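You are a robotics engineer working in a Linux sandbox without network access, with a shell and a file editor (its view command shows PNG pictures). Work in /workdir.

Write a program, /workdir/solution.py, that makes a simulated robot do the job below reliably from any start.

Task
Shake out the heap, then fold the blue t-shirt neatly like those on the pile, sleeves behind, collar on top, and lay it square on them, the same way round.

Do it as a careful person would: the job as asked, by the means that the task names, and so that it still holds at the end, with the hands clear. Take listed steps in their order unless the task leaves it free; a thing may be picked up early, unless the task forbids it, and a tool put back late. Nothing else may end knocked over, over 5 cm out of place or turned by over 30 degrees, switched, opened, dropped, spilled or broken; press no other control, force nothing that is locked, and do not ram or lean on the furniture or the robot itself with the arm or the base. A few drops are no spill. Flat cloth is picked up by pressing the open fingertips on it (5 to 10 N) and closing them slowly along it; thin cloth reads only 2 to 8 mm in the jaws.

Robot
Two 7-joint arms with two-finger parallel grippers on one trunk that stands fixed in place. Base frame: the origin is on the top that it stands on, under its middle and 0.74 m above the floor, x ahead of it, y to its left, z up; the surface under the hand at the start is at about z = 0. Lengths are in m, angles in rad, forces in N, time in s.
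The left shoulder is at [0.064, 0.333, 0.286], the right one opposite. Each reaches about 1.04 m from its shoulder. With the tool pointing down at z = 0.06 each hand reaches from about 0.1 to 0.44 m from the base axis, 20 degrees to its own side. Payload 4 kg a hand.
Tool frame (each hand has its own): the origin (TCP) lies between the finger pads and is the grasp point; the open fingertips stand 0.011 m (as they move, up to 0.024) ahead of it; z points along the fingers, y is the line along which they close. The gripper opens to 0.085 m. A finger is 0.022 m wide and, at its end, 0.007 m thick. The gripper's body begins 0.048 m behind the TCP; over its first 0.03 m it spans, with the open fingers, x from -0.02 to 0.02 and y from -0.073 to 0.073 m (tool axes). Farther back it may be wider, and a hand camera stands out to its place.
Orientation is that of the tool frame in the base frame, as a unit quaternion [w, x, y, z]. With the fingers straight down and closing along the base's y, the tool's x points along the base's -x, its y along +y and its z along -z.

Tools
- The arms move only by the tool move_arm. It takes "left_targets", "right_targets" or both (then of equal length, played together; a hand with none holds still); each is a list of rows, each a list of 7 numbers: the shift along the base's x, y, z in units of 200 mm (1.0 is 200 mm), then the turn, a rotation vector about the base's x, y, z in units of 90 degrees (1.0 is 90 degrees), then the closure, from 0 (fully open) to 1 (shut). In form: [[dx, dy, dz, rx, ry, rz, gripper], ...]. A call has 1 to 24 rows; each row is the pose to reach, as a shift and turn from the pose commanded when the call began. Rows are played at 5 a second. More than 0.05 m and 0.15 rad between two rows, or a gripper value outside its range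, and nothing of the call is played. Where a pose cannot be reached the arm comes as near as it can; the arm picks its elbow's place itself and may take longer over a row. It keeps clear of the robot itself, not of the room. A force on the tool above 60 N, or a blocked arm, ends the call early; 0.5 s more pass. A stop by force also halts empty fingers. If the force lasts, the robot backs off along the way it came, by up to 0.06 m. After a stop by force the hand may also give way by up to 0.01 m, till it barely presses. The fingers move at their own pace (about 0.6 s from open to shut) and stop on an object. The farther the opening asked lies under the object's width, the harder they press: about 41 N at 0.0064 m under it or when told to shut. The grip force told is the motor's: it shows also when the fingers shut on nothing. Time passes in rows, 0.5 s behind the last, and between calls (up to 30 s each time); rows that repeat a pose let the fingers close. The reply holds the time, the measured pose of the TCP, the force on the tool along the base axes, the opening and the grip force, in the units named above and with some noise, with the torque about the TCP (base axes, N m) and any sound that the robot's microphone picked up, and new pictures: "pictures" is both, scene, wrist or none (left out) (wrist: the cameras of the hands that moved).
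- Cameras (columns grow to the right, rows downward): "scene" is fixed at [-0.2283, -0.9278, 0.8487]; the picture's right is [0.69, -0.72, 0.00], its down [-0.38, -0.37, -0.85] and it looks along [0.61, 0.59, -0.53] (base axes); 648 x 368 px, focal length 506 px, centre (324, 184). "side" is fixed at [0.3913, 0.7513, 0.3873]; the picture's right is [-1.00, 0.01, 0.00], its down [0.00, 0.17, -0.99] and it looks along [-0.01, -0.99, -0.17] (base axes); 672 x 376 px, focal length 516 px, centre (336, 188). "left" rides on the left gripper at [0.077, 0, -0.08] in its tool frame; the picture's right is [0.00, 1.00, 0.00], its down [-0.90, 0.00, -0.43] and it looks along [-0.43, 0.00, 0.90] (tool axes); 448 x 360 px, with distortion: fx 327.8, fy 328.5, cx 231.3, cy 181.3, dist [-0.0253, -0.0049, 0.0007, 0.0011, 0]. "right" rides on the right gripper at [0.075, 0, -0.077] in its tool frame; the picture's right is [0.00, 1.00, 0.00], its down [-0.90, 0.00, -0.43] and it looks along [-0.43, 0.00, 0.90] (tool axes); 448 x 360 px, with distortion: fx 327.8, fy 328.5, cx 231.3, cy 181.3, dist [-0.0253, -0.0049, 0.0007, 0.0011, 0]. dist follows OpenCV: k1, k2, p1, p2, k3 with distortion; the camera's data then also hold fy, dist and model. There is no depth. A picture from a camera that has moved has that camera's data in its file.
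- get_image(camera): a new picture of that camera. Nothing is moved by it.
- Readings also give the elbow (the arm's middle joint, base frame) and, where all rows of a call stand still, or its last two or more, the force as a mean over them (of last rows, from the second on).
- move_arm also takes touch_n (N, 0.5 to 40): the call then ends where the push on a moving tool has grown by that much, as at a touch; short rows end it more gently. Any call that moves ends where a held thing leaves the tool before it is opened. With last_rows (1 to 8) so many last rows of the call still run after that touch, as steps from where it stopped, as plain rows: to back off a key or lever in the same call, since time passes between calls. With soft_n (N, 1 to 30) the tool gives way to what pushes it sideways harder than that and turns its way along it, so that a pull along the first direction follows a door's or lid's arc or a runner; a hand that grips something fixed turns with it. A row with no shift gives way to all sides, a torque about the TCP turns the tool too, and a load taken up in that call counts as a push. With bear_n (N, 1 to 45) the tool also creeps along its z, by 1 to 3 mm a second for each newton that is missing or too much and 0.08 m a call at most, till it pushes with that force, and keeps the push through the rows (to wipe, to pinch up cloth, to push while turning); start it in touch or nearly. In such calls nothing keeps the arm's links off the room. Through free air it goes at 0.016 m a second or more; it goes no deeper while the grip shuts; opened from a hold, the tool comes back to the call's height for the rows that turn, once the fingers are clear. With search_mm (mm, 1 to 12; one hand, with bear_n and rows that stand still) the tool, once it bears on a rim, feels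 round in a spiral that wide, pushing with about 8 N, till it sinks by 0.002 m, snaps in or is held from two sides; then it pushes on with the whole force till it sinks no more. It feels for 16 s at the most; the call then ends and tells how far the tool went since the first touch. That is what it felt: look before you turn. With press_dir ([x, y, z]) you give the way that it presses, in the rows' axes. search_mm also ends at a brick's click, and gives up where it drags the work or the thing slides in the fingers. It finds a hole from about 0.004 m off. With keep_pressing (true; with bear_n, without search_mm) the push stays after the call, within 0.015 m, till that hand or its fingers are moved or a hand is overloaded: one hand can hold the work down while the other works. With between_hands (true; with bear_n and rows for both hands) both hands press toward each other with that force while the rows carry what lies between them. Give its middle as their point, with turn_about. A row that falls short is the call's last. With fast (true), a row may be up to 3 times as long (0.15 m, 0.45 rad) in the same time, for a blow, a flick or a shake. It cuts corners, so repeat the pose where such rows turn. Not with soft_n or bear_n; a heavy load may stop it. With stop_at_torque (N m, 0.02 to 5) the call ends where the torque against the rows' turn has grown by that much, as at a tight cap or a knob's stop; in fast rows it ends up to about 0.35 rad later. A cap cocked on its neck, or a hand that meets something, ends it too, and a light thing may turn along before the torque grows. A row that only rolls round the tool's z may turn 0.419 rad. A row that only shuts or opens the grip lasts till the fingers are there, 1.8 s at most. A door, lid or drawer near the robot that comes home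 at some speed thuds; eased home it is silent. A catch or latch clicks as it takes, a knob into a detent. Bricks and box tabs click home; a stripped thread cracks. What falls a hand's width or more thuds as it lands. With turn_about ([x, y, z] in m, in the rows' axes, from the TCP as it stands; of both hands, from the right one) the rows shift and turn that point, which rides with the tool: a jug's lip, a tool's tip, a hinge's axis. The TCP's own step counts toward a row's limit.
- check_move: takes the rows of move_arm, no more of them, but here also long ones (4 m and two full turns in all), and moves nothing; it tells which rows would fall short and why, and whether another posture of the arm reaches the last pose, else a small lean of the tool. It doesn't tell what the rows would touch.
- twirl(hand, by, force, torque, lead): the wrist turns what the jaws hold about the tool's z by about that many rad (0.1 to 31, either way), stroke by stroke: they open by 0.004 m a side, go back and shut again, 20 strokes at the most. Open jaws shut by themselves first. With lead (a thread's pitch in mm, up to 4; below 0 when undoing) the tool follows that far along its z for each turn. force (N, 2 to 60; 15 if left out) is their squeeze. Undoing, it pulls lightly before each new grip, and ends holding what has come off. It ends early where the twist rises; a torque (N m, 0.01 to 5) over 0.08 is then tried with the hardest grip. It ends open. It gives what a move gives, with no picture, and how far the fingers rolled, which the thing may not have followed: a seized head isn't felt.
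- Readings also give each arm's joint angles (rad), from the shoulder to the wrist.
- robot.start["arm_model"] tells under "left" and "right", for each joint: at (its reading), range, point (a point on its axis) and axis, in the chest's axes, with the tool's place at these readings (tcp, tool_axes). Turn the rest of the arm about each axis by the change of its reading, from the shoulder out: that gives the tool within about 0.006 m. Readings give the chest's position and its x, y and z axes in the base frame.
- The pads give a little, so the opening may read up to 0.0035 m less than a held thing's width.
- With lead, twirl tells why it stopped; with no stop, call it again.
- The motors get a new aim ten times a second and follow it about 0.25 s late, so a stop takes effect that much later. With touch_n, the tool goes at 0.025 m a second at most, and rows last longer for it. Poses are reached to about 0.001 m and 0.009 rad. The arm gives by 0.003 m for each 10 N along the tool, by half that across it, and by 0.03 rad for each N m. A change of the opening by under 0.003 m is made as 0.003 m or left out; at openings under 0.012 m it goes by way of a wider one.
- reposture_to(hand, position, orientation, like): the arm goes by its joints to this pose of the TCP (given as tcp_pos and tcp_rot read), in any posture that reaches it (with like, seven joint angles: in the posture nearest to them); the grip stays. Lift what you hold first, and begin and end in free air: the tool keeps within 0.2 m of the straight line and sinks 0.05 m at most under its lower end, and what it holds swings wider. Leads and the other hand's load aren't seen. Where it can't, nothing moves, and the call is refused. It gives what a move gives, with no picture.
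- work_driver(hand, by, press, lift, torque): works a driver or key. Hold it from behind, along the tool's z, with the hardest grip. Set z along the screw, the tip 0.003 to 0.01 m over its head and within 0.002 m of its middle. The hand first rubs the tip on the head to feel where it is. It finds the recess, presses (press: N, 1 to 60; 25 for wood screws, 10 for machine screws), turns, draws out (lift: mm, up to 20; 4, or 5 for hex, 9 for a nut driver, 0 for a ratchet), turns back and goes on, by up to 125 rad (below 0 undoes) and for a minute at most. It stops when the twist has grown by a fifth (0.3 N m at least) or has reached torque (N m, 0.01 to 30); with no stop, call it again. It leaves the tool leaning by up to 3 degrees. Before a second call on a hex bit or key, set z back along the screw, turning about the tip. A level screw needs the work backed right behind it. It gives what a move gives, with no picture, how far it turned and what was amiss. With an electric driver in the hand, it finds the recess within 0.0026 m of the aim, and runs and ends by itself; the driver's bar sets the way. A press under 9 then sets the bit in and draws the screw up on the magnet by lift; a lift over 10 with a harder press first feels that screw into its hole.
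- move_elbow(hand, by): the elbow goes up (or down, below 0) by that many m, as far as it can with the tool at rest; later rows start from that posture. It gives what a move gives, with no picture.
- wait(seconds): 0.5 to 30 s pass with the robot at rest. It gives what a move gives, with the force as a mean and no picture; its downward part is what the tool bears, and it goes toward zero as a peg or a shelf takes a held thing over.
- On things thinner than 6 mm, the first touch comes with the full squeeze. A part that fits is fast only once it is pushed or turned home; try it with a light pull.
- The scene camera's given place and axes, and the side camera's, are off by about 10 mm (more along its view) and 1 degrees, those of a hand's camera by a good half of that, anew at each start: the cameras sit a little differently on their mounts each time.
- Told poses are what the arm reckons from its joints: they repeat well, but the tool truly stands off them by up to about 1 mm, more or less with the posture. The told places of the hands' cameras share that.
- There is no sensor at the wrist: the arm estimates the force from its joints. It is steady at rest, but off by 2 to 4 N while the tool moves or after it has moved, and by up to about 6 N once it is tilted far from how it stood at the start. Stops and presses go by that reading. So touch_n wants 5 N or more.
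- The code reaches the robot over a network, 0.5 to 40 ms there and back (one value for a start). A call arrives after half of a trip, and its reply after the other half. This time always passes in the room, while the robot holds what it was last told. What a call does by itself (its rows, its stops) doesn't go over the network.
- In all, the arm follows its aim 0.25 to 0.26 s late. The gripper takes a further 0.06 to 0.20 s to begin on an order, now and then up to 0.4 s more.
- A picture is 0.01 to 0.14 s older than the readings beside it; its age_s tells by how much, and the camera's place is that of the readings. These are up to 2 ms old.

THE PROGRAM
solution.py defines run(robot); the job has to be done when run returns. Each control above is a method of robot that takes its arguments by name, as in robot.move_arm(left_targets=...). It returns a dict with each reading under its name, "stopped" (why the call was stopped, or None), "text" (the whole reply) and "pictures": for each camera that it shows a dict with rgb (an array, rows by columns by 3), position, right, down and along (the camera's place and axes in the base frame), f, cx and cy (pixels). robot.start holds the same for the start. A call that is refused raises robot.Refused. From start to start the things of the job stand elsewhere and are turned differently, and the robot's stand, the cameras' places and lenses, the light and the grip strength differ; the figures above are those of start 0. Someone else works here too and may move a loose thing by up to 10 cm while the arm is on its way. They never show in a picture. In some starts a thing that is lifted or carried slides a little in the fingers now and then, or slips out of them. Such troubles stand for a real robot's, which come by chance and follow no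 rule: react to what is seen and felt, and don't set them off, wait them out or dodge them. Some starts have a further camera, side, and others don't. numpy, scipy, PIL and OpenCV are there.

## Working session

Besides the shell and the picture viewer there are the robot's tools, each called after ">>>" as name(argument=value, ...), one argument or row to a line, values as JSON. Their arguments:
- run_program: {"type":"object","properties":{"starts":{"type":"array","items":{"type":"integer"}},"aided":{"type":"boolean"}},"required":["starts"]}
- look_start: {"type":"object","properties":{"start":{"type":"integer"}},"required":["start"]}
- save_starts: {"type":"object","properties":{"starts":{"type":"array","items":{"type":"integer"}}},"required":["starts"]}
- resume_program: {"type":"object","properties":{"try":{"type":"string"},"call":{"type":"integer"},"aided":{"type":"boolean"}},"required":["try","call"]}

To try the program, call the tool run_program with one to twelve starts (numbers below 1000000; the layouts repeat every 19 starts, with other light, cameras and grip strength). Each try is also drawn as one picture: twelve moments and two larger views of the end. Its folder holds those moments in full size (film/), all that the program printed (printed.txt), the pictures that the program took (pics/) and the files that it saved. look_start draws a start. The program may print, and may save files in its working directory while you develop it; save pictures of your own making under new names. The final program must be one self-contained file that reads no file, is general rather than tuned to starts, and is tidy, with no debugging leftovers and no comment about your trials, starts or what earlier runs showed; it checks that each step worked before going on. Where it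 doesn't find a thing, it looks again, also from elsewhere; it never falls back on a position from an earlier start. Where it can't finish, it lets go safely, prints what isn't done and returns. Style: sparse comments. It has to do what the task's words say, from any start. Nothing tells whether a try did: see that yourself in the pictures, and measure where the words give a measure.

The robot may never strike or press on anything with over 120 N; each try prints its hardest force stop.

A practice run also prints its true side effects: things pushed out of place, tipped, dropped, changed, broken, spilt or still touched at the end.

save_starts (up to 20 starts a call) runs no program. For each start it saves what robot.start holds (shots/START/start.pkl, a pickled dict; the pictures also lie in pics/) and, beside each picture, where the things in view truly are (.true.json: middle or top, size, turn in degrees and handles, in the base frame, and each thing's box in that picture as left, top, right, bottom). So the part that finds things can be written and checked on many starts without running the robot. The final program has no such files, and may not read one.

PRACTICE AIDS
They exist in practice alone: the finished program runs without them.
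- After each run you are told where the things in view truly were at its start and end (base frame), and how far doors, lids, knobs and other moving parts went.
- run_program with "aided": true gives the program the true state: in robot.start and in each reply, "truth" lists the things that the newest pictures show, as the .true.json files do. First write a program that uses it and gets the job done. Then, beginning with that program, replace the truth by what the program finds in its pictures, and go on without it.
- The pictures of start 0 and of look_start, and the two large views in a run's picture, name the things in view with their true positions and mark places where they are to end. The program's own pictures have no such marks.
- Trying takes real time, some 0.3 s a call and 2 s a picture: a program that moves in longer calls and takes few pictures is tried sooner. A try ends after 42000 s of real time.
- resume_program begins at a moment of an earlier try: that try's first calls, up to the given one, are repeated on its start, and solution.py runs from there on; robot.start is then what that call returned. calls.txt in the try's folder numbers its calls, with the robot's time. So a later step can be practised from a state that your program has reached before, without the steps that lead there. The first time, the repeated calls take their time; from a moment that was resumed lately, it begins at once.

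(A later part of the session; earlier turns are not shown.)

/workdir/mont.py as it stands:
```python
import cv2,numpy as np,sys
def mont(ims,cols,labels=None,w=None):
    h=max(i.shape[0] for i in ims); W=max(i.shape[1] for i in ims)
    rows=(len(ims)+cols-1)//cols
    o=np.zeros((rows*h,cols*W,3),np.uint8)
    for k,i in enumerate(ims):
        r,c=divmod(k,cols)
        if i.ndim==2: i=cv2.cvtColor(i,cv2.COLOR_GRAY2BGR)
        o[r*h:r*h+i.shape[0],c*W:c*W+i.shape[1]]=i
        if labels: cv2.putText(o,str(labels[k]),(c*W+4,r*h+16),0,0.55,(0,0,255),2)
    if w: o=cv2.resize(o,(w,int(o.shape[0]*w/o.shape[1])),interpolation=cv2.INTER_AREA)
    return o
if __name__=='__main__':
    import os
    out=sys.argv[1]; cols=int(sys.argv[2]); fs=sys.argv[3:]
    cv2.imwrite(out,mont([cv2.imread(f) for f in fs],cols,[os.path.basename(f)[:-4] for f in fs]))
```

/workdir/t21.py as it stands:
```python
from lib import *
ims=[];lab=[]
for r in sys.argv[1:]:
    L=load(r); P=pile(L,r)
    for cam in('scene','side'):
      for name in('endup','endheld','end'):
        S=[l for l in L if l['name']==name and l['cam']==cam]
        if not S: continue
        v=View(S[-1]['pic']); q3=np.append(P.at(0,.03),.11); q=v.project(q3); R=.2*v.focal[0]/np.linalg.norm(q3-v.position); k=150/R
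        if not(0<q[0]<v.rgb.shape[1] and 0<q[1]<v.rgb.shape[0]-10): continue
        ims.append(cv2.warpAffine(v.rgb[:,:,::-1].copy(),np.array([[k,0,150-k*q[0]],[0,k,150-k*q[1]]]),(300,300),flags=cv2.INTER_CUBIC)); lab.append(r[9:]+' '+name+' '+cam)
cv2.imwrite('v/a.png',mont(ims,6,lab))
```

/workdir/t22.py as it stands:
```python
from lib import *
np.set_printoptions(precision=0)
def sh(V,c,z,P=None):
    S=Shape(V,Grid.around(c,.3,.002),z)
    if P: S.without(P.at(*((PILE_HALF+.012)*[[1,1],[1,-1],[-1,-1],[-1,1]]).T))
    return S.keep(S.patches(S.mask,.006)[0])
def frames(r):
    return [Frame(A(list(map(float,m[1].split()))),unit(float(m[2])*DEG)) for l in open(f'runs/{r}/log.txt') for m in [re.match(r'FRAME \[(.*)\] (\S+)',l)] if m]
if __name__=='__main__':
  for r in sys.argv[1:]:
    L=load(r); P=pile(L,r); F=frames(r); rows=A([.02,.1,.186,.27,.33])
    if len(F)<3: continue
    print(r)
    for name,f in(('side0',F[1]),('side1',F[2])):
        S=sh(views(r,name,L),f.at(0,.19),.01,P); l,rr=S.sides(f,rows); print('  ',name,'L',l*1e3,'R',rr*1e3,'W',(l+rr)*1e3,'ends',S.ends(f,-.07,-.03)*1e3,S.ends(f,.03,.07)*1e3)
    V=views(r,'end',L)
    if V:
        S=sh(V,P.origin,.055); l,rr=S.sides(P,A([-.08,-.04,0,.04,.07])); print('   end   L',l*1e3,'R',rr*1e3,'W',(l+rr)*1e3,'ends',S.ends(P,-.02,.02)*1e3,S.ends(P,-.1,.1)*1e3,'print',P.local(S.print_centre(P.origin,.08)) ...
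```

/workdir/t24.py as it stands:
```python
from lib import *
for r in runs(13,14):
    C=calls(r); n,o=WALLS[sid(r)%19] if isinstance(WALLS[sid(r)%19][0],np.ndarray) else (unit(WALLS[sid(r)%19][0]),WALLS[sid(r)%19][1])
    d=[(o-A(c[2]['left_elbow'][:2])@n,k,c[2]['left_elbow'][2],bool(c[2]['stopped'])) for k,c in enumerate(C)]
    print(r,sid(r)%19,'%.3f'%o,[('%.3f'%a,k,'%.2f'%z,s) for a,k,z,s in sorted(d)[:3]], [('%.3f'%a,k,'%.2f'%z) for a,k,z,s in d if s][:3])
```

```bash
cd /workdir; cp -r src src_15; R=$(ls runs | grep ^015); python3 t15.py $R | cut -c1-260; python3 t22.py $R
```

```text
015_start589 corners [[70, -88], [69, 94], [-87, 89], [-81, -89]] own [[-104, 51], [42, 47], [7, 34], [-18, 20]] neck [-2, 98] top 0.088 {'lies_open': 0.29}
015_start590 corners [[75, -95], [90, 89], [-86, 84], [-66, -95]] own [[-26, 67], [34, 70], [-7, 26], [8, 32]] neck [9, 99] top 0.08 {'lies_open': 0.28}
015_start592 corners [[75, -99], [105, 73], [-95, 78], [-82, -88]] own [[-19, 67], [52, 58], [18, 42], [0, 39]] neck [6, 89] top 0.076 {'lies_open': 0.29}
015_start593 corners [[86, 85], [-98, 67], [-76, -98], [81, -91]] own [[-48, 63], [33, 75], [-7, 28], [-14, 24]] neck [-6, 80] top 0.081 {'lies_open': 0.27}
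015_start596 corners [[94, 80], [-92, 77], [-76, -96], [73, -94]] own [[-86, 73], [55, 67], [11, 32], [-6, 22]] neck [0, 86] top 0.082 {'lies_open': 0.29}
015_start597 corners [[87, 79], [-94, 77], [-75, -95], [73, -97]] own [[-48, 68], [54, 54], [24, 28], [-6, 33]] neck [-5, 86] top 0.078 {'lies_open': 0.28}
015_start598 corners [[75, -93], [96, 82], [-89, 81], [-81, -88]] own [[-48, 74], [45, 44], [26, 27], [-2, 34]] neck [3, 89] top 0.078 {'lies_open': 0.28}
015_start601 corners [[87, 90], [-83, 87], [-78, -89], [74, -90]] own [[-56, 71], [51, 57], [3, 24], [-26, 47]] neck [2, 95] top 0.078 {'lies_open': 0.28}
015_start604 corners [[77, 93], [-110, 77], [-78, -95], [68, -97]] own [[-56, 68], [34, 44], [26, 34], [-13, 64]] neck [2, 98] top 0.078 {'lies_open': 0.3}
015_start605 corners [[67, -92], [94, 84], [-73, 89], [-78, -84]] own [[-35, 73], [53, 72], [-2, 31], [-21, 49]] neck [12, 92] top 0.079 {'lies_open': 0.27}
015_start606 corners [[79, -91], [81, 98], [-86, 86], [-76, -88]] own [[-42, 64], [49, 49], [13, 39], [-14, 37]] neck [-4, 95] top 0.079 {'lies_open': 0.29}
015_start607 corners [[79, -84], [79, 87], [-102, 76], [-75, -97]] own [[-92, 81], [62, 80], [-17, 41], [-3, 26]] neck [-13, 89] top 0.076 {'lies_open': 0.31}
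{'name': 'folded blue t-shirt', 'centre': [0.15, -0.515, 0.03], 'size': [0.18, 0.199, 0.02], 'yaw': -70.0, 'tilt': 0, 'foot_top_z': [0.02, 0.041]}
015_start589
   side0 L [145. 144. 145. 192. 168.] R [60. 61. 62. 62. 63.] W [205. 205. 207. 255. 231.] ends [ 10. 380.] [ 12. 379.]
   side1 L [67. 67. 68. 71. 74.] R [65. 70. 75. 76. 76.] W [132. 137. 143. 147. 151.] ends [ 12. 381.] [ 12. 382.]
   end   L [ 79.  90. 101. 101.  85.] R [73. 76. 78. 79. 75.] W [152. 166. 180. 179. 160.] ends [-102.   93.] [-101.   97.] print [ 7. -4.]
015_start590
   side0 L [144. 144. 143. 201. 160.] R [54. 55. 56. 57. 55.] W [198. 199. 198. 258. 216.] ends [  2. 379.] [ 10. 379.]
   side1 L [71. 71. 72. 73. 75.] R [64. 64. 64. 66. 66.] W [135. 135. 136. 139. 140.] ends [  6. 379.] [  4. 381.]
   end   L [75. 78. 80. 86. 86.] R [76. 81. 85. 89. 90.] W [151. 158. 165. 175. 176.] ends [-100.   94.] [-99.  98.] print [-7. -7.]
015_start592
   side0 L [145. 146. 145. 202. 159.] R [56. 58. 61. 62. 63.] W [201. 204. 205. 264. 222.] ends [  5. 380.] [ 13. 379.]
   side1 L [66. 68. 69. 72. 74.] R [72. 72. 74. 78. 80.] W [138. 140. 143. 150. 154.] ends [  6. 379.] [  7. 380.]
   end   L [78. 78. 86. 91. 89.] R [ 74.  83.  91. 100.  96.] W [152. 161. 177. 191. 185.] ends [-101.   84.] [-100.   90.] print [  1. -14.]
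015_start593
   side0 L [144. 143. 146. 190. 160.] R [67. 69. 69. 70. 71.] W [211. 212. 215. 260. 231.] ends [-10. 381.] [ -6. 379.]
   side1 L [75. 78. 79. 80. 80.] R [80. 78. 78. 81. 79.] W [156. 156. 157. 161. 160.] ends [ -5. 384.] [ -8. 381.]
   end   L [80. 83. 91. 99. 99.] R [85. 87. 88. 90. 90.] W [165. 170. 179. 189. 189.] ends [-102.   84.] [-104.   92.] print [ -2. -15.]
015_start596
   side0 L [144. 145. 148. 193. 171.] R [69. 69. 68. 69. 69.] W [213. 213. 216. 262. 239.] ends [-10. 379.] [-10. 379.]
   side1 L [79. 80. 81. 81. 79.] R [75. 76. 76. 78. 73.] W [155. 156. 158. 159. 152.] ends [ -5. 380.] [-15. 380.]
   end   L [ 89.  93. 101. 109. 105.] R [79. 85. 91. 96. 95.] W [168. 178. 192. 205. 201.] ends [-107.   87.] [-106.   93.] print [  2. -19.]
015_start597
   side0 L [144. 144. 146. 198. 170.] R [69. 67. 66. 65. 62.] W [213. 211. 212. 264. 232.] ends [ -1. 382.] [  5. 378.]
   side1 L [74. 74. 75. 76. 77.] R [72. 72. 74. 76. 75.] W [146. 146. 148. 152. 152.] ends [ -3. 379.] [ -4. 381.]
   end   L [78. 80. 87. 93. 96.] R [81. 83. 87. 89. 87.] W [159. 163. 174. 182. 183.] ends [-108.   83.] [-107.   91.] print [  3. -18.]
015_start598
   side0 L [144. 143. 144. 203. 165.] R [58. 60. 59. 61. 60.] W [202. 202. 204. 263. 225.] ends [  5. 380.] [ 10. 379.]
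   side1 L [71. 74. 74. 73. 75.] R [79. 73. 72. 74. 72.] W [150. 147. 146. 147. 147.] ends [  9. 379.] [  3. 377.]
   end   L [79. 75. 79. 83. 87.] R [78. 84. 91. 95. 96.] W [157. 159. 170. 178. 182.] ends [-99.  84.] [-98.  90.] print [ -1. -10.]
015_start601
   side0 L [143. 144. 145. 206. 161.] R [64. 65. 66. 64. 62.] W [207. 209. 211. 270. 223.] ends [  5. 381.] [  8. 378.]
   side1 L [76. 77. 75. 76. 76.] R [75. 76. 78. 77. 74.] W [151. 152. 153. 152. 150.] ends [  5. 383.] [  4. 380.]
   end   L [79. 79. 85. 89. 85.] R [76. 83. 85. 91. 87.] W [156. 161. 170. 180. 172.] ends [-99.  94.] [-98.  99.] print [-1. -6.]
015_start604
   side0 L [139. 143. 144. 185. 167.] R [62. 63. 62. 62. 60.] W [200. 206. 206. 247. 226.] ends [  5. 381.] [  9. 381.]
   side1 L [77. 76. 76. 76. 80.] R [71. 71. 72. 74. 72.] W [148. 146. 148. 150. 152.] ends [  5. 381.] [  4. 383.]
   end   L [ 81.  88.  96. 104. 105.] R [78. 80. 86. 88. 86.] W [159. 168. 182. 192. 191.] ends [-103.   95.] [-102.   99.] print [-1. -6.]
015_start605
   side0 L [144. 144. 146. 197. 165.] R [60. 63. 62. 62. 60.] W [204. 207. 208. 259. 225.] ends [ -3. 380.] [  5. 380.]
   side1 L [73. 73. 73. 74. 76.] R [68. 70. 69. 72. 73.] W [141. 143. 143. 146. 149.] ends [  1. 382.] [  2. 383.]
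   end   L [74. 75. 77. 79. 77.] R [75. 82. 88. 95. 94.] W [149. 157. 165. 174. 171.] ends [-95.  91.] [-94.  96.] print [-7. -4.]
015_start606
   side0 L [147. 144. 144. 191. 163.] R [60. 61. 62. 65. 65.] W [206. 205. 206. 256. 228.] ends [  8. 382.] [ 12. 379.]
   side1 L [68. 69. 71. 71. 72.] R [74. 76. 78. 79. 78.] W [141. 146. 148. 150. 150.] ends [ 10. 381.] [  9. 382.]
   end   L [72. 75. 83. 88. 86.] R [81. 83. 89. 88. 85.] W [153. 158. 173. 175. 171.] ends [-96.  92.] [-98.  96.] print [-0. -3.]
015_start607
   side0 L [145. 144. 146. 202. 169.] R [66. 65. 65. 65. 65.] W [211. 208. 211. 267. 234.] ends [ -4. 381.] [ -6. 379.]
   side1 L [72. 79. 78. 79. 78.] R [77. 74. 73. 74. 72.] W [149. 152. 151. 154. 151.] ends [ -0. 380.] [-10. 379.]
   end   L [ 84.  91. 101. 111. 110.] R [ 81.  86.  96. 100.  95.] W [165. 177. 197. 212. 205.] ends [-107.   93.] [-106.   96.] print [  3. -20.]
```

View /workdir/v/a.png

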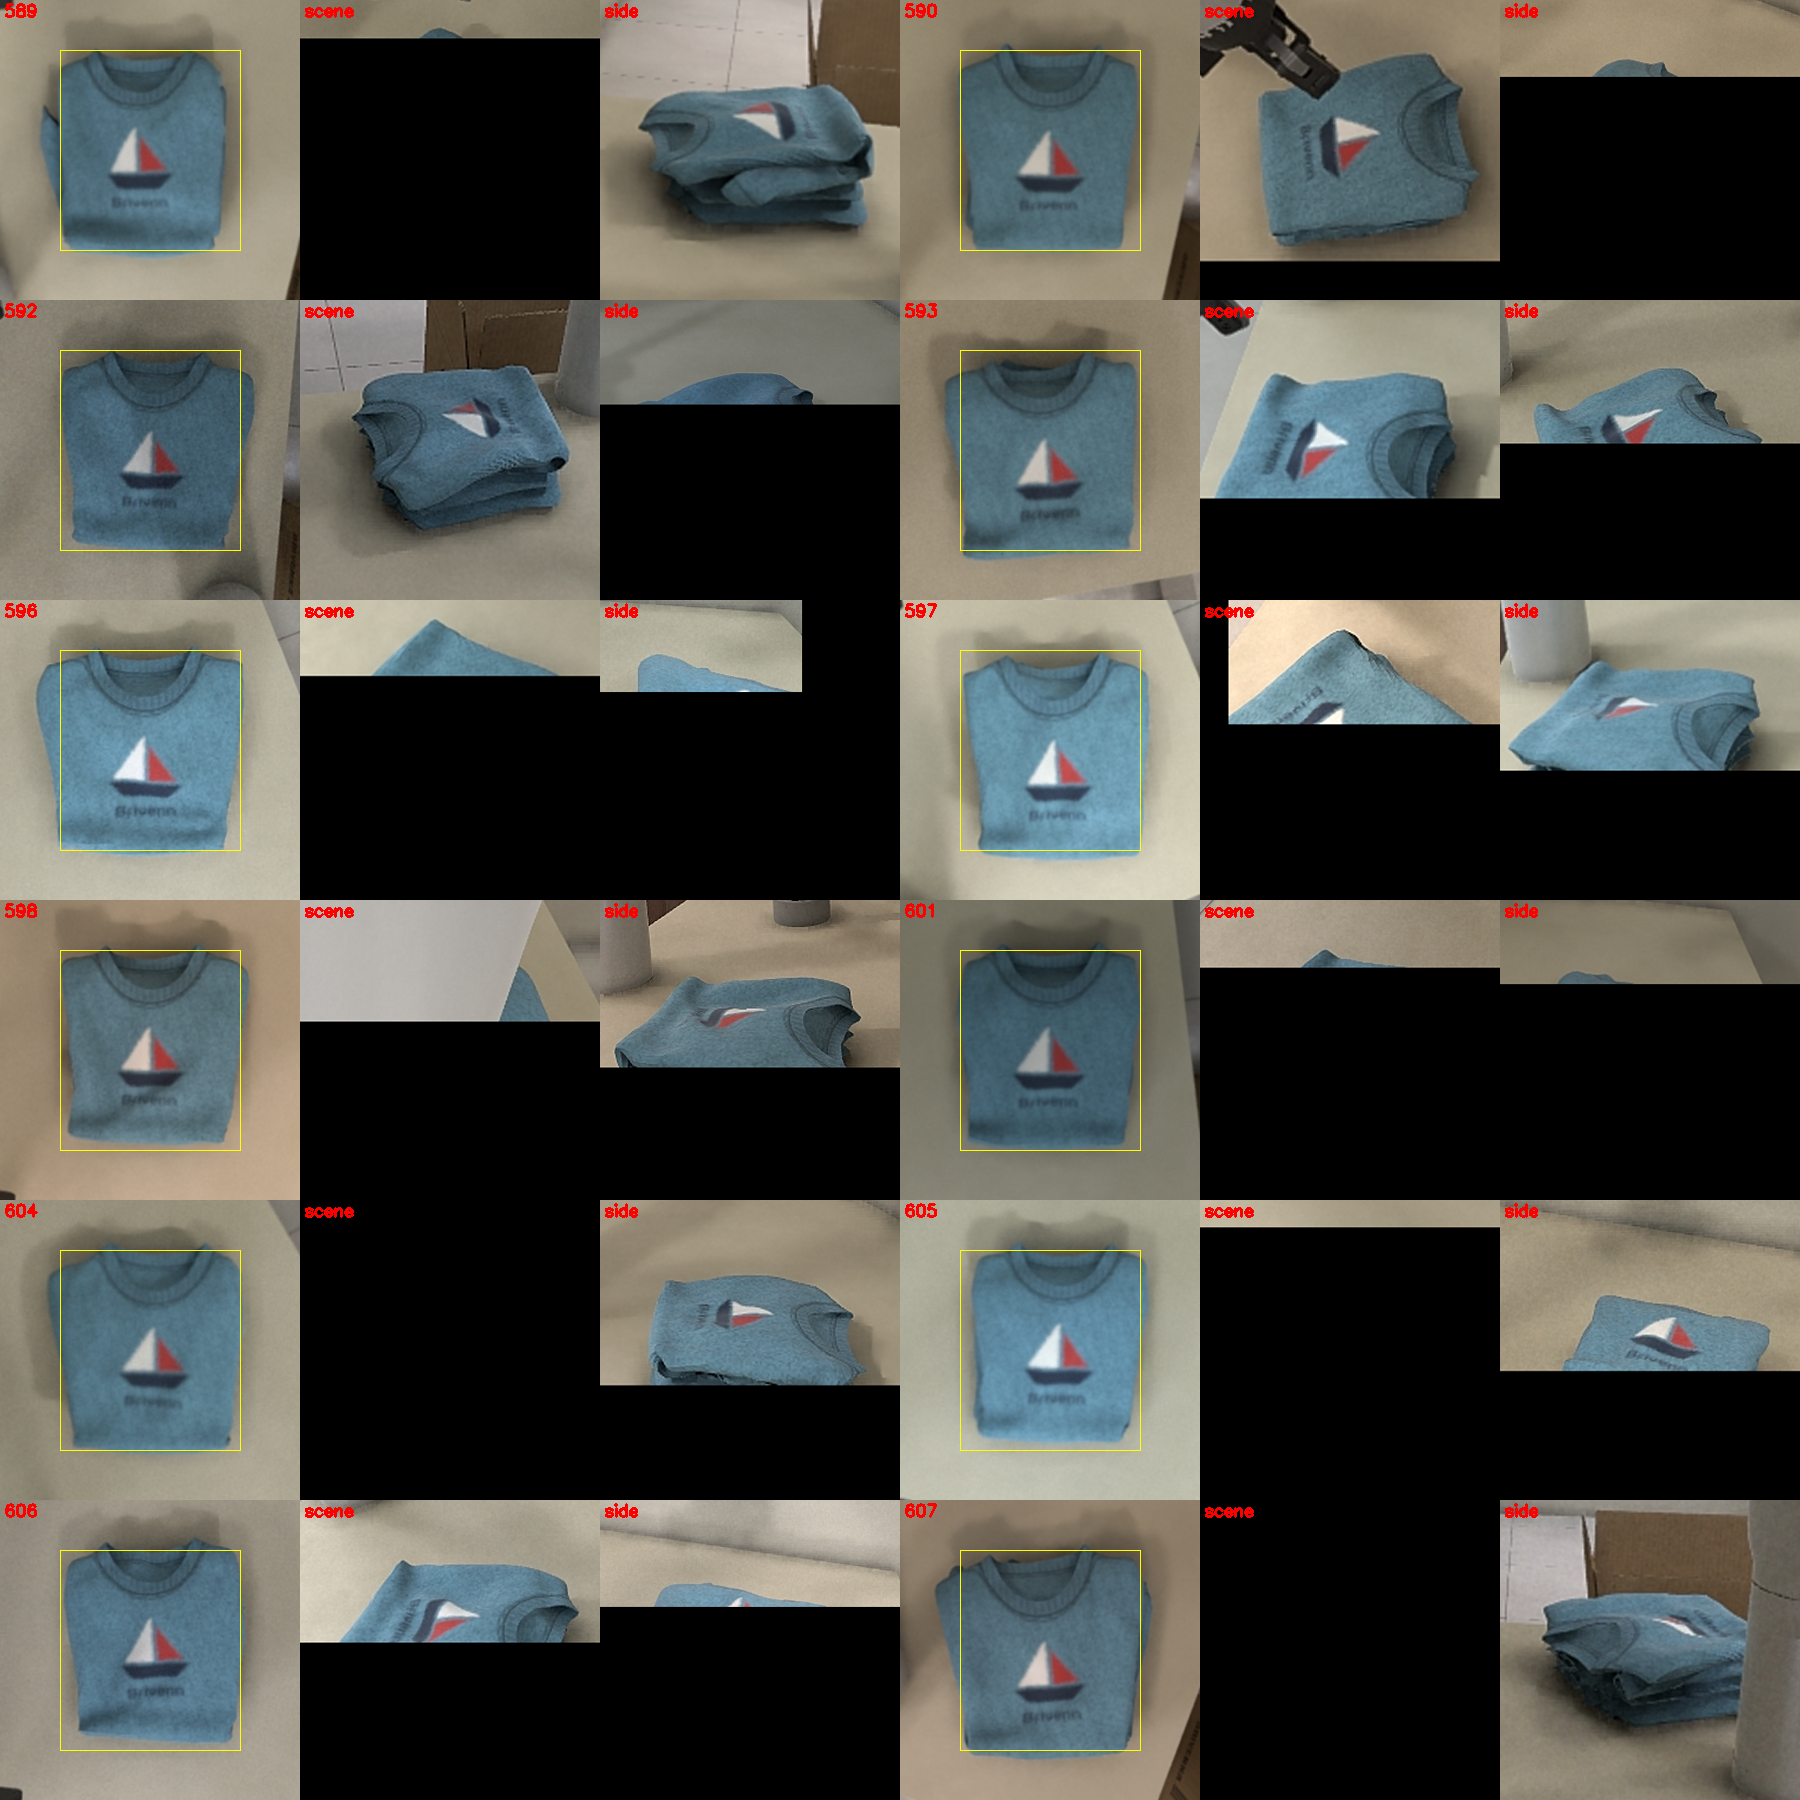

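```bash
cd /workdir; python3 t21.py 015_start589 015_start590 015_start592 015_start607 015_start598 015_start604 015_start597 015_start596; for r in 590 606; do echo == $r; grep -n -B6 -A8 RAISE runs/015_start$r/log.txt | cut -c1-330 | head -40; done
```

```text
== 590
34-#30 t=64.0 reposture r0 0.9s/20 | l [0.432 0.094 0.123] F[-1  0  0] w0.0036 q[ 0.7  0.5 -0.   1.9  0.3  0.7  2. ] 
35-REFUSED reposture_to it found no way there; nothing moved
36-#31 t=64.7 move_arm r4 0.7s/21 | l [0.432 0.094 0.123] F[-1  0  0] w0.0036 q[ 0.7  0.5 -0.   1.9  0.3  0.7  2. ] | r [0.033 0.011 0.139] F[0 1 0] w0.0040 q[ 1.1  0.5 -0.4  1.9 -0.1  1.   2. ]  right hand out of reach, approached as far as the arm can: row 1 (row 1: the arm would meet the robot's body; short by 0.025 m and 0.0
37-#32 t=65.5 reposture r0 0.8s/21 | l [0.432 0.094 0.123] F[-2  0  0] w0.0036 q[ 0.7  0.5 -0.   1.9  0.3  0.7  2. ] 
38-#33 t=67.0 reposture r0 1.5s/34 | r [0.033 0.011 0.139] F[ 0  0 -2] w0.0040 q[ 1.3  0.5 -0.1  1.9 -0.3  1.   2.2] 
39-#34 t=67.8 move_arm r4 0.8s/17 | l [0.432 0.094 0.123] F[-1  1  0] w0.0036 q[ 0.7  0.5 -0.   1.9  0.3  0.7  2. ] | r [0.033 0.011 0.139] F[ 0  0 -2] w0.0040 q[ 1.3  0.5 -0.1  1.9 -0.3  1.   2.2]  right hand out of reach, approached as far as the arm can: row 1 (row 1: the arm would meet the robot's body; short by 0.025 m and 
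40:RAISE hang Blocked('a pose is out of reach')
41-ACTION down
42-#37 t=69.3 move_arm r3 1.5s/28 | l [0.432 0.094 0.127] F[-2  2 -1] w0.0404 q[ 0.7  0.5 -0.   1.9  0.3  0.7  2. ] | r [0.032 0.011 0.144] F[ 0  1 -1] w0.0400 q[ 1.3  0.5 -0.1  1.9 -0.3  1.   2.2] 
43-#38 t=70.3 move_arm r2 1.0s/9 | l [0.432 0.095 0.161] F[0 1 1] w0.0404 q[ 0.7  0.4 -0.   1.8  0.3  0.8  2. ] | r [0.033 0.011 0.178] F[ 1  0 -1] w0.0400 q[ 1.3  0.4 -0.1  1.9 -0.3  1.1  2.1] 
44-#39 t=75.9 move_arm r24 5.6s/69 | l [0.094 0.101 0.411] F[-1  1  0] w0.0000 q[ 1.2 -0.1 -0.4  1.7  0.2  1.7  0.4] | r [ 0.206 -0.037  0.451] F[ 0 -1  2] w0.0848 q[ 1.   0.1  0.1  1.3 -0.3  1.9  2. ] 
45-#40 t=77.8 move_arm r6 1.9s/23 | l [0.053 0.104 0.433] F[-1  1 -1] w0.0000 q[ 1.2  0.  -0.4  1.5  0.   1.9 -0. ] | r [0.265 0.001 0.451] F[-2  2  2] w0.0848 q[ 1.   0.3  0.2  1.  -0.3  2.   2.3] 
46-#42 t=81.6 move_arm r16 3.8s/58 | l [0.053 0.104 0.433] F[-1  1  0] w0.0000 q[ 1.2  0.  -0.4  1.5  0.   1.9 -0. ] | r [ 0.228 -0.022  0.451] F[1 0 0] w0.0848 q[ 1.1 -0.1 -0.   1.6  0.   1.4 -0. ] 
47-SEEN cpu 0.4 [ 0.24  -0.009] area 0.0662 [-0.003 -0.003 -0.    -0.003 -0.004 -0.001]
48-LOOK down [[0.146, -0.158, 0.002], [0.4, -0.061, 0.004], [0.415, 0.106, 0.002], [0.037, 0.03, 0.055]] [0.232, 0.076, 0.002] 0.59 0.07 [[0.406, -0.065, 0.012], [0.414, 0.127, 0.013], [0.02, 0.031, 0.062], [0.146, -0.158, 0.002]]
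== 606
34-#29 t=64.6 reposture r0 1.5s/37 | l [ 0.007 -0.07   0.262] F[ 2  0 -1] w0.0036 q[ 1.6  0.3 -0.1  1.6 -0.1  1.2  2.1] 
35-#30 t=66.1 reposture r0 1.5s/36 | r [ 0.378 -0.259  0.246] F[-1  0  1] w0.0036 q[0.3 0.1 0.  2.  0.  1.1 2.4] 
36-#31 t=66.8 move_arm r8 0.7s/17 | l [ 0.008 -0.069  0.261] F[ 1 -1 -1] w0.0036 q[ 1.6  0.3 -0.1  1.7 -0.1  1.2  2.1] | r [ 0.379 -0.259  0.245] F[0 0 0] w0.0036 q[0.3 0.1 0.  2.  0.  1.1 2.4]  left hand out of reach, approached as far as the arm can: row 1 (row 1: the arm would meet the robot's body; short by 0.025 m and 0.0 r
37-#32 t=67.6 reposture r0 0.8s/16 | l [ 0.008 -0.069  0.261] F[ 1  0 -1] w0.0036 q[ 1.6  0.3 -0.1  1.7 -0.1  1.2  2.1] 
38-#33 t=68.3 reposture r0 0.7s/17 | r [ 0.379 -0.259  0.245] F[-1  0  1] w0.0036 q[0.3 0.1 0.  2.  0.  1.1 2.4] 
39-#34 t=69.1 move_arm r8 0.8s/17 | l [ 0.008 -0.069  0.261] F[ 1 -1 -1] w0.0036 q[ 1.6  0.3 -0.1  1.7 -0.1  1.2  2.1] | r [ 0.379 -0.259  0.245] F[0 0 1] w0.0036 q[0.3 0.1 0.  2.  0.  1.1 2.4]  left hand out of reach, approached as far as the arm can: row 1 (row 1: the arm would meet the robot's body; short by 0.025 m and 0.0 r
40:RAISE hang Blocked('a pose is out of reach')
41-ACTION down
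42-PLAN cpu 0.0 0 ('left', 'right') strain 0.2 cost 1.6
43-#37 t=70.5 move_arm r4 1.4s/33 | l [ 0.008 -0.068  0.424] F[ 1  2 -1] w0.0036 q[ 1.5  0.3 -0.1  1.2 -0.1  1.7  2. ] | r [ 0.379 -0.259  0.424] F[-2  1  1] w0.0036 q[0.2 0.  0.  1.5 0.  1.7 2.4] 
44-#38 t=75.8 move_arm r23 5.3s/162 | l [0.214 0.136 0.482] F[15 -7  0] w0.0036 q[ 1.3 -0.1  0.3  1.4  0.1  1.9 -0.4] | r [ 0.569 -0.044  0.466] F[-17   8   3] w0.0036 q[ 0.6  0.6  0.4  0.5 -0.3  1.9 -0.9] 
45-#39 t=79.0 move_arm r12 3.2s/107 | l [-0.    -0.09   0.053] F[15 -7 -2] w0.0036 q[ 1.7  0.8  0.   1.7 -0.1  1.  -1. ] | r [ 0.35  -0.268  0.035] F[-13   7   3] w0.0036 q[ 0.2  0.5  0.   2.4 -0.5  0.1 -0.2] 
46-#40 t=80.3 move_arm r3 1.3s/34 | l [-0.01  -0.084  0.057] F[ 1  0 -1] w0.0403 q[ 1.7  0.8 -0.   1.7 -0.1  1.  -1. ] | r [ 0.36  -0.272  0.04 ] F[-2  0  3] w0.0403 q[ 0.2  0.5  0.1  2.4 -0.5  0.1 -0.2] 
47-#41 t=81.5 move_arm r3 1.2s/14 | l [-0.01  -0.085  0.152] F[ 1  1 -1] w0.0403 q[ 1.7  0.6 -0.   1.6 -0.1  1.2 -1. ] | r [ 0.359 -0.272  0.153] F[0 0 1] w0.0403 q[ 0.6  0.2  0.5  2.3 -0.2  0.6 -0.5] 
48-#42 t=84.8 move_arm r10 3.3s/8 | l [0.052 0.11  0.434] F[-1  2 -1] w0.0000 q[ 1.6 -0.2 -0.   1.6 -0.   1.7  0. ] | r [ 0.346 -0.093  0.451] F[-1  0  3] w0.0853 q[ 0.9  0.1  0.2  1.3  0.1  1.7 -1.3] 
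```

View /workdir/v/a.png

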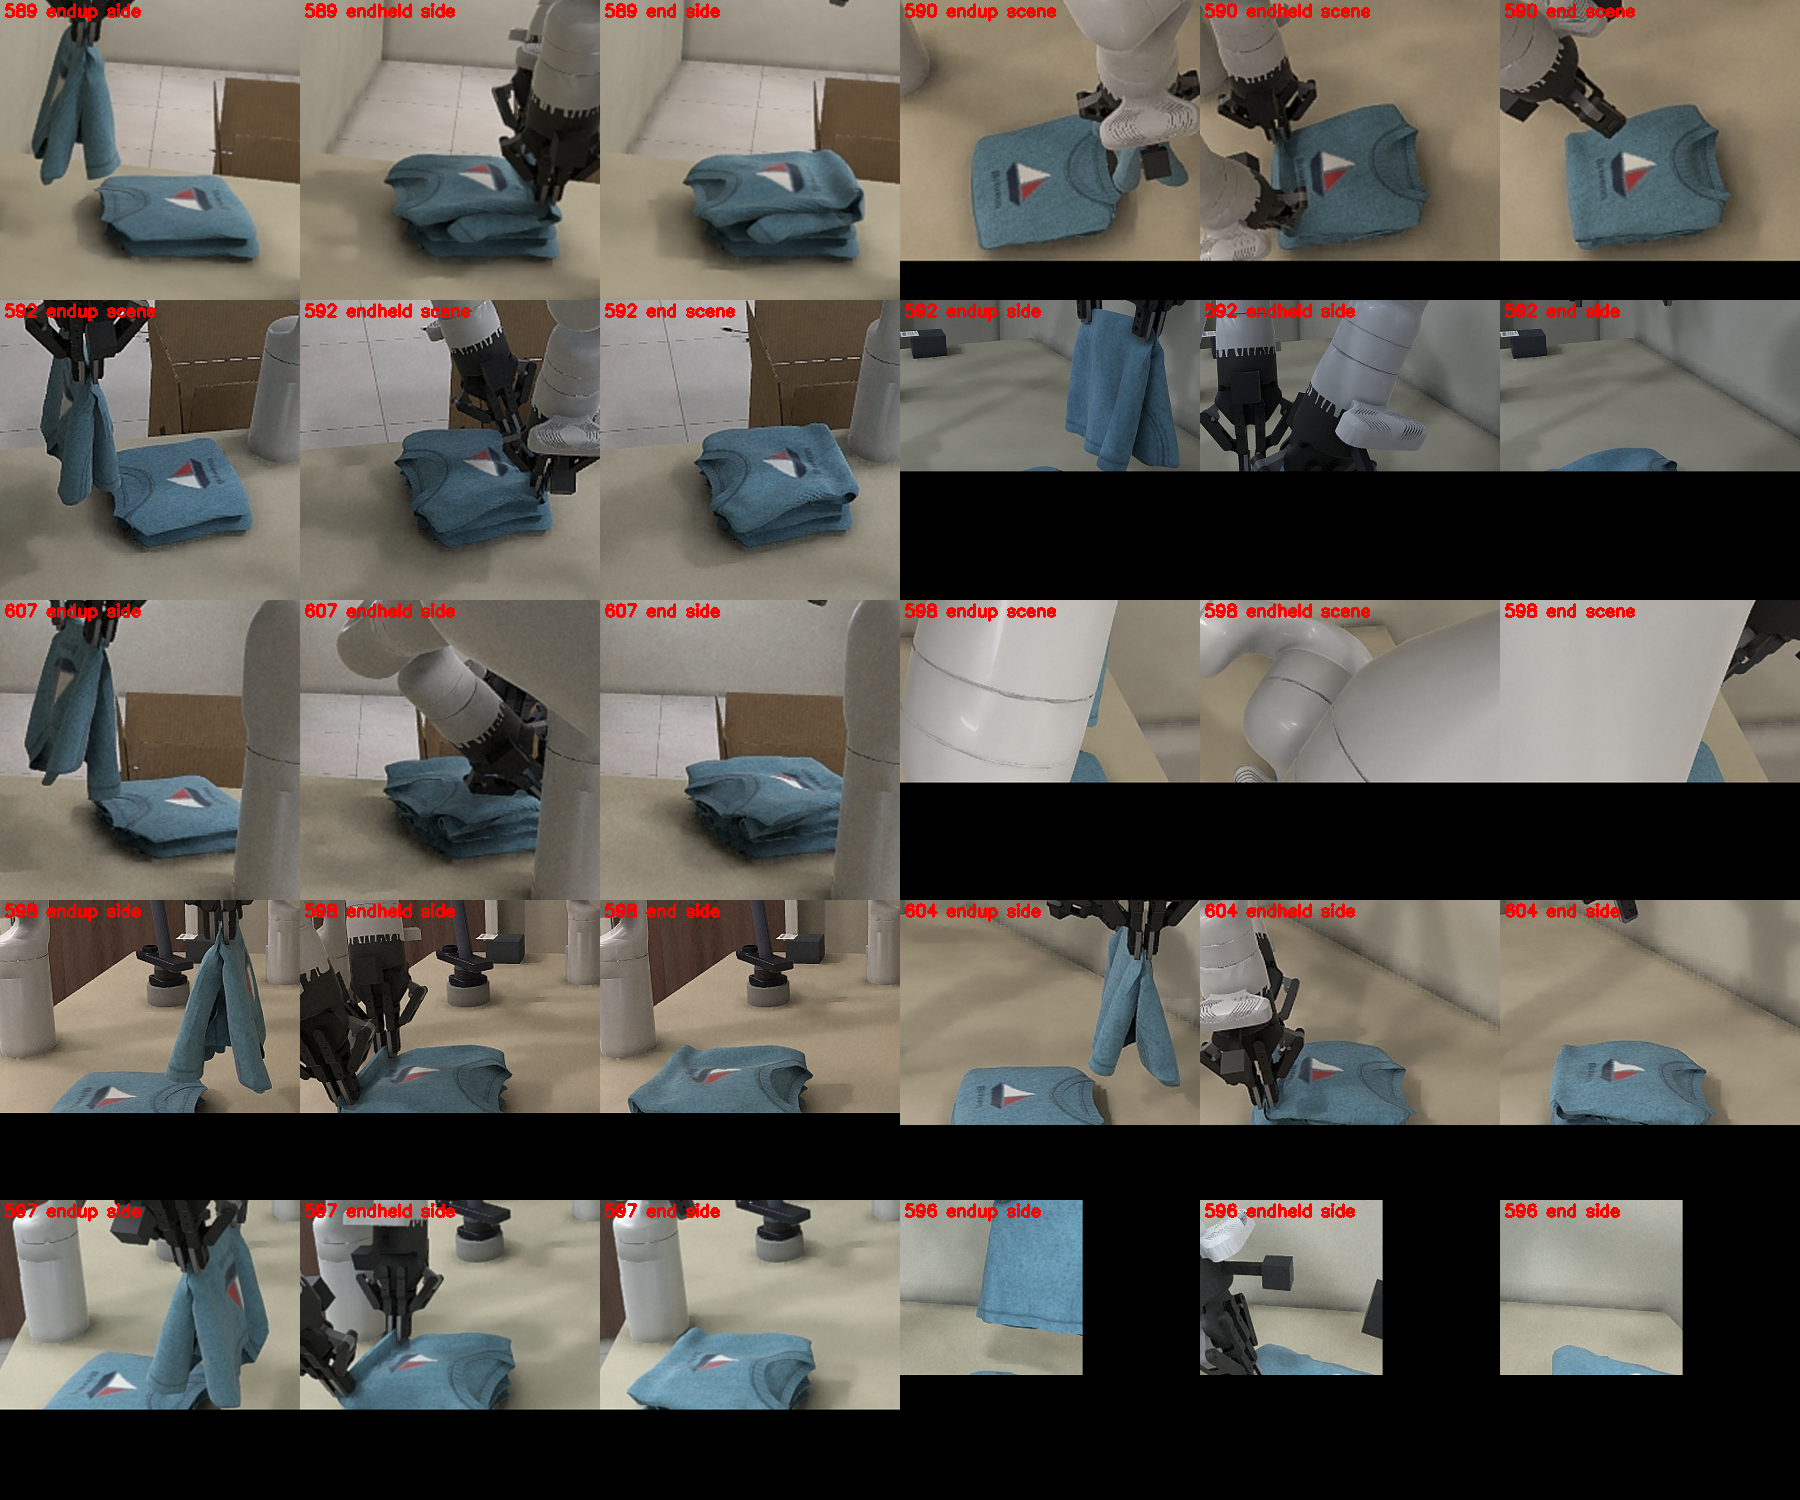

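```bash
cd /workdir; for r in 590 606; do echo == $r; grep -n -B22 -m1 RAISE runs/015_start$r/log.txt | cut -c1-520 ; done; for r in runs/015*; do echo $r $(grep -c ACTION $r/log.txt) $(grep ACTION $r/log.txt | cut -d' ' -f2) rep $(grep -c reposture $r/log.txt) refused $(grep -c REFUSED $r/log.txt) short $(grep -c 'out of reach' $r/log.txt) $(grep PLAN $r/log.txt | sed 's/.*strain \([0-9.]*\).*/\1/'); done; python3 t24.py $(ls runs | grep ^015) 2>&1 | tail -15
```

```text
== 590
18-FIT HEM_OUTLINE [ 0.359 -0.055] -12.7 0.24
19-ACTION s1
20-HANG [0.324 0.057 0.522 0.031] 0.42 0.27
21-PLAN cpu 0.7 0 ('right', 'left') strain 10.1 cost 4.9
22-#17 t=39.6 move_arm r24 7.1s/12 | l [0.32  0.045 0.141] F[-2  1 -1] w0.0279 q[ 0.2  0.5 -1.   2.2  1.1  0.8  0.8] | r [ 0.339 -0.154  0.192] F[ 0 -2  0] w0.0400 q[ 0.5  0.1 -0.2  2.1  0.1  0.8  2. ] 
23-#18 t=42.8 reposture r0 3.2s/6 | l [0.319 0.045 0.141] F[ 0  2 -2] w0.0279 q[ 1.   0.3 -0.   2.2  0.5  0.4  1.3] 
24-#19 t=45.3 move_arm r7 2.5s/8 | l [0.512 0.018 0.169] F[-1  1  0] w0.0387 q[ 0.5  0.6 -0.4  1.5  0.5  1.   2.1] | r [0.275 0.066 0.141] F[-3  0 -1] w0.0400 q[ 1.1  0.5 -0.1  1.8  0.3  0.8  1.5] 
25-#20 t=46.9 reposture r0 1.6s/3 | l [0.512 0.018 0.169] F[-1  2 -1] w0.0387 q[ 0.7  0.6 -0.   1.5  0.2  0.9  2.3] 
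26-#21 t=47.7 move_arm r1 0.8s/2 | l [0.518 0.03  0.141] F[-1  2  0] w0.0387 q[ 0.6  0.6 -0.   1.5  0.2  0.9  2.4] | r [0.32  0.058 0.141] F[-1  0  1] w0.0400 q[ 1.   0.5 -0.1  1.8  0.3  0.8  1.7] 
27-MOVED False
28-#24 t=49.2 move_arm r4 1.5s/13 | l [0.518 0.031 0.027] F[-1  3  7] w0.0393 q[0.7 0.8 0.  1.7 0.3 0.5 2.3] | r [0.321 0.059 0.024] F[-1 -2  6] w0.0404 q[ 1.   0.7 -0.1  1.8  0.3  0.6  1.6] 
29-#25 t=50.5 move_arm r1 1.3s/29 | l [0.519 0.032 0.029] F[-1  4  7] w0.0044 q[0.7 0.8 0.  1.7 0.3 0.5 2.3] | r [0.321 0.059 0.026] F[-1 -2  4] w0.0040 q[ 1.   0.7 -0.1  1.8  0.3  0.6  1.6] 
30-#26 t=54.1 move_arm r14 3.6s/102 | l [ 0.381 -0.161  0.444] F[ 0  1 -1] w0.0036 q[ 1.   0.6 -0.1  0.5  0.2  1.8  1.9] | r [ 0.159 -0.2    0.444] F[ 0  0 -1] w0.0040 q[ 0.7 -0.3 -0.1  1.7 -0.   1.9  2.5] 
31-#27 t=58.4 move_arm r3 4.3s/129 touch_n | l [ 0.474 -0.142  0.444] F[-2  2 -2] w0.0036 q[ 0.9  0.7 -0.1  0.5  0.1  1.7  2.1] | r [ 0.068 -0.216  0.444] F[ 2  1 -2] w0.0040 q[ 0.7 -0.4 -0.3  1.7 -0.1  2.   2.3] 
32-#28 t=60.4 move_arm r5 2.0s/46 fast | l [ 0.474 -0.142  0.444] F[-2  0 -2] w0.0036 q[ 0.8  0.7 -0.1  0.5  0.2  1.7  2.1] | r [ 0.068 -0.216  0.444] F[ 0  0 -1] w0.0040 q[ 0.7 -0.4 -0.3  1.7 -0.1  2.   2.3] 
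33-#29 t=63.1 move_arm r14 2.7s/67 | l [0.432 0.095 0.123] F[-2  1  2] w0.0036 q[0.7 0.5 0.  1.9 0.3 0.7 2. ] | r [0.033 0.011 0.139] F[ 0  1 -1] w0.0040 q[ 1.1  0.5 -0.4  1.9 -0.1  1.   2. ]  right hand out of reach, approached as far as the arm can: row 11 (row 11: the arm would meet the robot's body; short by 0.025 m and 0.052 rad)
34-#30 t=64.0 reposture r0 0.9s/20 | l [0.432 0.094 0.123] F[-1  0  0] w0.0036 q[ 0.7  0.5 -0.   1.9  0.3  0.7  2. ] 
35-REFUSED reposture_to it found no way there; nothing moved
36-#31 t=64.7 move_arm r4 0.7s/21 | l [0.432 0.094 0.123] F[-1  0  0] w0.0036 q[ 0.7  0.5 -0.   1.9  0.3  0.7  2. ] | r [0.033 0.011 0.139] F[0 1 0] w0.0040 q[ 1.1  0.5 -0.4  1.9 -0.1  1.   2. ]  right hand out of reach, approached as far as the arm can: row 1 (row 1: the arm would meet the robot's body; short by 0.025 m and 0.052 rad)
37-#32 t=65.5 reposture r0 0.8s/21 | l [0.432 0.094 0.123] F[-2  0  0] w0.0036 q[ 0.7  0.5 -0.   1.9  0.3  0.7  2. ] 
38-#33 t=67.0 reposture r0 1.5s/34 | r [0.033 0.011 0.139] F[ 0  0 -2] w0.0040 q[ 1.3  0.5 -0.1  1.9 -0.3  1.   2.2] 
39-#34 t=67.8 move_arm r4 0.8s/17 | l [0.432 0.094 0.123] F[-1  1  0] w0.0036 q[ 0.7  0.5 -0.   1.9  0.3  0.7  2. ] | r [0.033 0.011 0.139] F[ 0  0 -2] w0.0040 q[ 1.3  0.5 -0.1  1.9 -0.3  1.   2.2]  right hand out of reach, approached as far as the arm can: row 1 (row 1: the arm would meet the robot's body; short by 0.025 m and 0.052 rad)
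40:RAISE hang Blocked('a pose is out of reach')
== 606
18-FIT OPEN_OUTLINE None 0.00
19-FIT HEM_OUTLINE [ 0.46  -0.134] -12.3 0.24
20-ACTION s1
21-HANG [ 0.416 -0.047  0.612 -0.069] 0.42 0.27
22-PLAN cpu 0.2 0 ('left', 'right') strain 0.2 cost 0.6
23-#17 t=38.6 move_arm r17 4.8s/10 | l [ 0.321 -0.049  0.197] F[1 1 1] w0.0309 q[ 0.5  0.6 -0.8  1.6  0.5  1.1  1.6] | r [ 0.585 -0.068  0.171] F[-1 -1  2] w0.0483 q[ 0.1  0.9 -0.7  1.2  0.6  1.3  1.7] 
24-#18 t=41.2 reposture r0 2.6s/4 | l [ 0.321 -0.049  0.198] F[0 1 0] w0.0309 q[ 1.   0.4 -0.   1.7  0.1  1.   1.9] 
25-#19 t=43.9 reposture r0 2.7s/5 | r [ 0.585 -0.068  0.17 ] F[0 0 1] w0.0483 q[ 0.5  0.7 -0.   1.2  0.   1.2  2.1] 
26-#20 t=45.7 move_arm r4 1.8s/4 | l [ 0.414 -0.046  0.14 ] F[2 1 0] w0.0397 q[ 0.8  0.6 -0.1  1.6  0.2  0.9  2.4] | r [ 0.609 -0.069  0.141] F[0 0 2] w0.0393 q[ 0.4  0.8 -0.1  1.3  0.2  1.   2.6] 
27-MOVED False
28-#23 t=47.2 move_arm r4 1.5s/12 | l [ 0.415 -0.047  0.024] F[2 2 7] w0.0399 q[ 0.8  0.8 -0.1  1.7  0.2  0.6  2.3] | r [ 0.61  -0.068  0.025] F[0 1 7] w0.0397 q[ 0.4  0.9 -0.1  1.3  0.2  0.8  2.5] 
29-#24 t=48.8 move_arm r1 1.6s/33 | l [ 0.414 -0.048  0.026] F[0 1 6] w0.0036 q[ 0.8  0.8 -0.1  1.7  0.2  0.6  2.3] | r [ 0.61  -0.067  0.027] F[0 2 7] w0.0044 q[ 0.4  0.9 -0.1  1.3  0.2  0.8  2.5] 
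30-#25 t=53.5 move_arm r17 4.7s/144 | l [ 0.049 -0.183  0.444] F[ 1  1 -2] w0.0036 q[ 1.4  0.6 -0.3  0.6  0.1  1.9  2. ] | r [ 0.248 -0.297  0.444] F[-1 -1  2] w0.0036 q[ 0.2 -0.3 -0.   1.7  0.   1.8  2.4] 
31-#26 t=58.6 move_arm r3 5.1s/154 touch_n | l [-0.032 -0.137  0.444] F[ 0 -1  0] w0.0036 q[ 1.5  0.5 -0.4  0.8  0.1  1.9  1.8] | r [ 0.33  -0.344  0.444] F[-2  0  2] w0.0036 q[ 0.1 -0.1  0.2  1.5  0.   1.7  2.6] 
32-#27 t=60.6 move_arm r5 2.0s/54 fast | l [-0.031 -0.136  0.444] F[ 2  0 -3] w0.0036 q[ 1.5  0.5 -0.4  0.8  0.1  1.9  1.8] | r [ 0.329 -0.345  0.444] F[-1  0  0] w0.0036 q[ 0.1 -0.1  0.2  1.5  0.   1.7  2.6] 
33-#28 t=63.1 move_arm r13 2.5s/70 | l [ 0.007 -0.07   0.262] F[ 2  0 -1] w0.0036 q[ 1.3  0.3 -0.4  1.6  0.   1.2  2. ] | r [ 0.379 -0.26   0.246] F[-1  0  1] w0.0036 q[0.3 0.1 0.  1.9 0.  1.1 2.4]  left hand out of reach, approached as far as the arm can: row 6 (row 6: the arm would meet the robot's body; short by 0.028 m and 0.0 rad)
34-#29 t=64.6 reposture r0 1.5s/37 | l [ 0.007 -0.07   0.262] F[ 2  0 -1] w0.0036 q[ 1.6  0.3 -0.1  1.6 -0.1  1.2  2.1] 
35-#30 t=66.1 reposture r0 1.5s/36 | r [ 0.378 -0.259  0.246] F[-1  0  1] w0.0036 q[0.3 0.1 0.  2.  0.  1.1 2.4] 
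36-#31 t=66.8 move_arm r8 0.7s/17 | l [ 0.008 -0.069  0.261] F[ 1 -1 -1] w0.0036 q[ 1.6  0.3 -0.1  1.7 -0.1  1.2  2.1] | r [ 0.379 -0.259  0.245] F[0 0 0] w0.0036 q[0.3 0.1 0.  2.  0.  1.1 2.4]  left hand out of reach, approached as far as the arm can: row 1 (row 1: the arm would meet the robot's body; short by 0.025 m and 0.0 rad)
37-#32 t=67.6 reposture r0 0.8s/16 | l [ 0.008 -0.069  0.261] F[ 1  0 -1] w0.0036 q[ 1.6  0.3 -0.1  1.7 -0.1  1.2  2.1] 
38-#33 t=68.3 reposture r0 0.7s/17 | r [ 0.379 -0.259  0.245] F[-1  0  1] w0.0036 q[0.3 0.1 0.  2.  0.  1.1 2.4] 
39-#34 t=69.1 move_arm r8 0.8s/17 | l [ 0.008 -0.069  0.261] F[ 1 -1 -1] w0.0036 q[ 1.6  0.3 -0.1  1.7 -0.1  1.2  2.1] | r [ 0.379 -0.259  0.245] F[0 0 1] w0.0036 q[0.3 0.1 0.  2.  0.  1.1 2.4]  left hand out of reach, approached as far as the arm can: row 1 (row 1: the arm would meet the robot's body; short by 0.025 m and 0.0 rad)
40:RAISE hang Blocked('a pose is out of reach')
runs/015_start589 5 s1 s2 side0 side1 end rep 4 refused 0 short 0 0.0 0.0 0.0 0.0 0.1
runs/015_start590 6 s1 down s2 side0 side1 end rep 10 refused 1 short 4 10.1 0.3 0.0 0.0 0.0
runs/015_start592 5 s1 s2 side0 side1 end rep 6 refused 0 short 0 0.1 0.0 0.0 0.0 0.2
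runs/015_start593 5 s1 s2 side0 side1 end rep 1 refused 0 short 0 0.0 0.6 0.0 0.0 0.1
runs/015_start596 6 s1 s2 s2_2 side0 side1 end rep 7 refused 0 short 0 0.2 1.0 0.1 0.0 0.0 0.9
runs/015_start597 5 s1 s2 side0 side1 end rep 10 refused 0 short 0 0.0 0.9 0.0 0.0 0.6
runs/015_start598 5 s1 s2 side0 side1 end rep 5 refused 0 short 0 0.0 0.4 0.0 0.0 0.1
runs/015_start601 5 s1 s2 side0 side1 end rep 5 refused 0 short 0 4.4 0.1 0.0 0.0 0.0
runs/015_start604 5 s1 s2 side0 side1 end rep 7 refused 0 short 0 1.7 0.2 0.0 0.0 0.4
runs/015_start605 5 s1 s2 side0 side1 end rep 3 refused 0 short 0 0.0 0.5 0.0 0.0 0.1
runs/015_start606 10 s1 down s1_2 s1_3 s2 s1_4 s2_2 side0 side1 end rep 19 refused 0 short 4 0.2 0.2 0.0 9.7 0.5 0.1 0.5 0.0 0.0 0.2
runs/015_start607 5 s1 s2 side0 side1 end rep 10 refused 0 short 0 0.0 0.5 0.0 0.0 0.2
013_start240 12 0.432 [('0.100', 1, '0.69', False), ('0.101', 0, '0.69', False), ('0.126', 2, '0.70', False)] []
013_start270 4 0.453 [('0.091', 51, '0.65', False), ('0.092', 52, '0.65', False), ('0.116', 53, '0.69', False)] []
013_start513 0 0.648 [('0.334', 110, '0.55', False), ('0.336', 83, '0.61', False), ('0.337', 84, '0.61', False)] []
014_start570 0 0.648 [('0.325', 87, '0.61', False), ('0.329', 25, '0.50', False), ('0.331', 26, '0.50', False)] []
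014_start571 1 0.438 [('0.085', 109, '0.70', False), ('0.095', 21, '0.70', False), ('0.095', 111, '0.70', False)] []
014_start572 2 0.438 [('0.098', 154, '0.69', False), ('0.100', 58, '0.69', False), ('0.102', 86, '0.69', False)] []
014_start573 3 0.648 [('0.300', 30, '0.60', False), ('0.300', 31, '0.60', False), ('0.322', 71, '0.61', False)] []
014_start574 4 0.453 [('0.114', 30, '0.65', False), ('0.114', 31, '0.65', False), ('0.128', 61, '0.60', False)] []
014_start577 7 0.447 [('0.062', 129, '0.60', True), ('0.062', 319, '0.61', True), ('0.067', 130, '0.61', False)] [('0.072', 103, '0.60'), ('0.073', 116, '0.60'), ('0.062', 129, '0.60')]
014_start579 9 0.450 [('0.125', 21, '0.66', False), ('0.139', 59, '0.58', False), ('0.139', 58, '0.58', False)] []
014_start582 12 0.432 [('0.097', 59, '0.70', False), ('0.100', 60, '0.70', False), ('0.109', 0, '0.68', False)] []
014_start585 15 0.636 [('0.310', 35, '0.60', False), ('0.312', 36, '0.60', False), ('0.344', 99, '0.59', False)] []
014_start586 16 0.447 [('0.057', 100, '0.66', True), ('0.057', 99, '0.66', True), ('0.093', 158, '0.66', False)] [('0.057', 99, '0.66'), ('0.057', 100, '0.66'), ('0.215', 134, '0.69')]
014_start587 17 0.435 [('0.124', 69, '0.64', False), ('0.126', 70, '0.65', False), ('0.126', 0, '0.70', False)] []
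014_start588 18 0.639 [('0.326', 114, '0.60', False), ('0.328', 115, '0.60', False), ('0.337', 52, '0.59', False)] []
```

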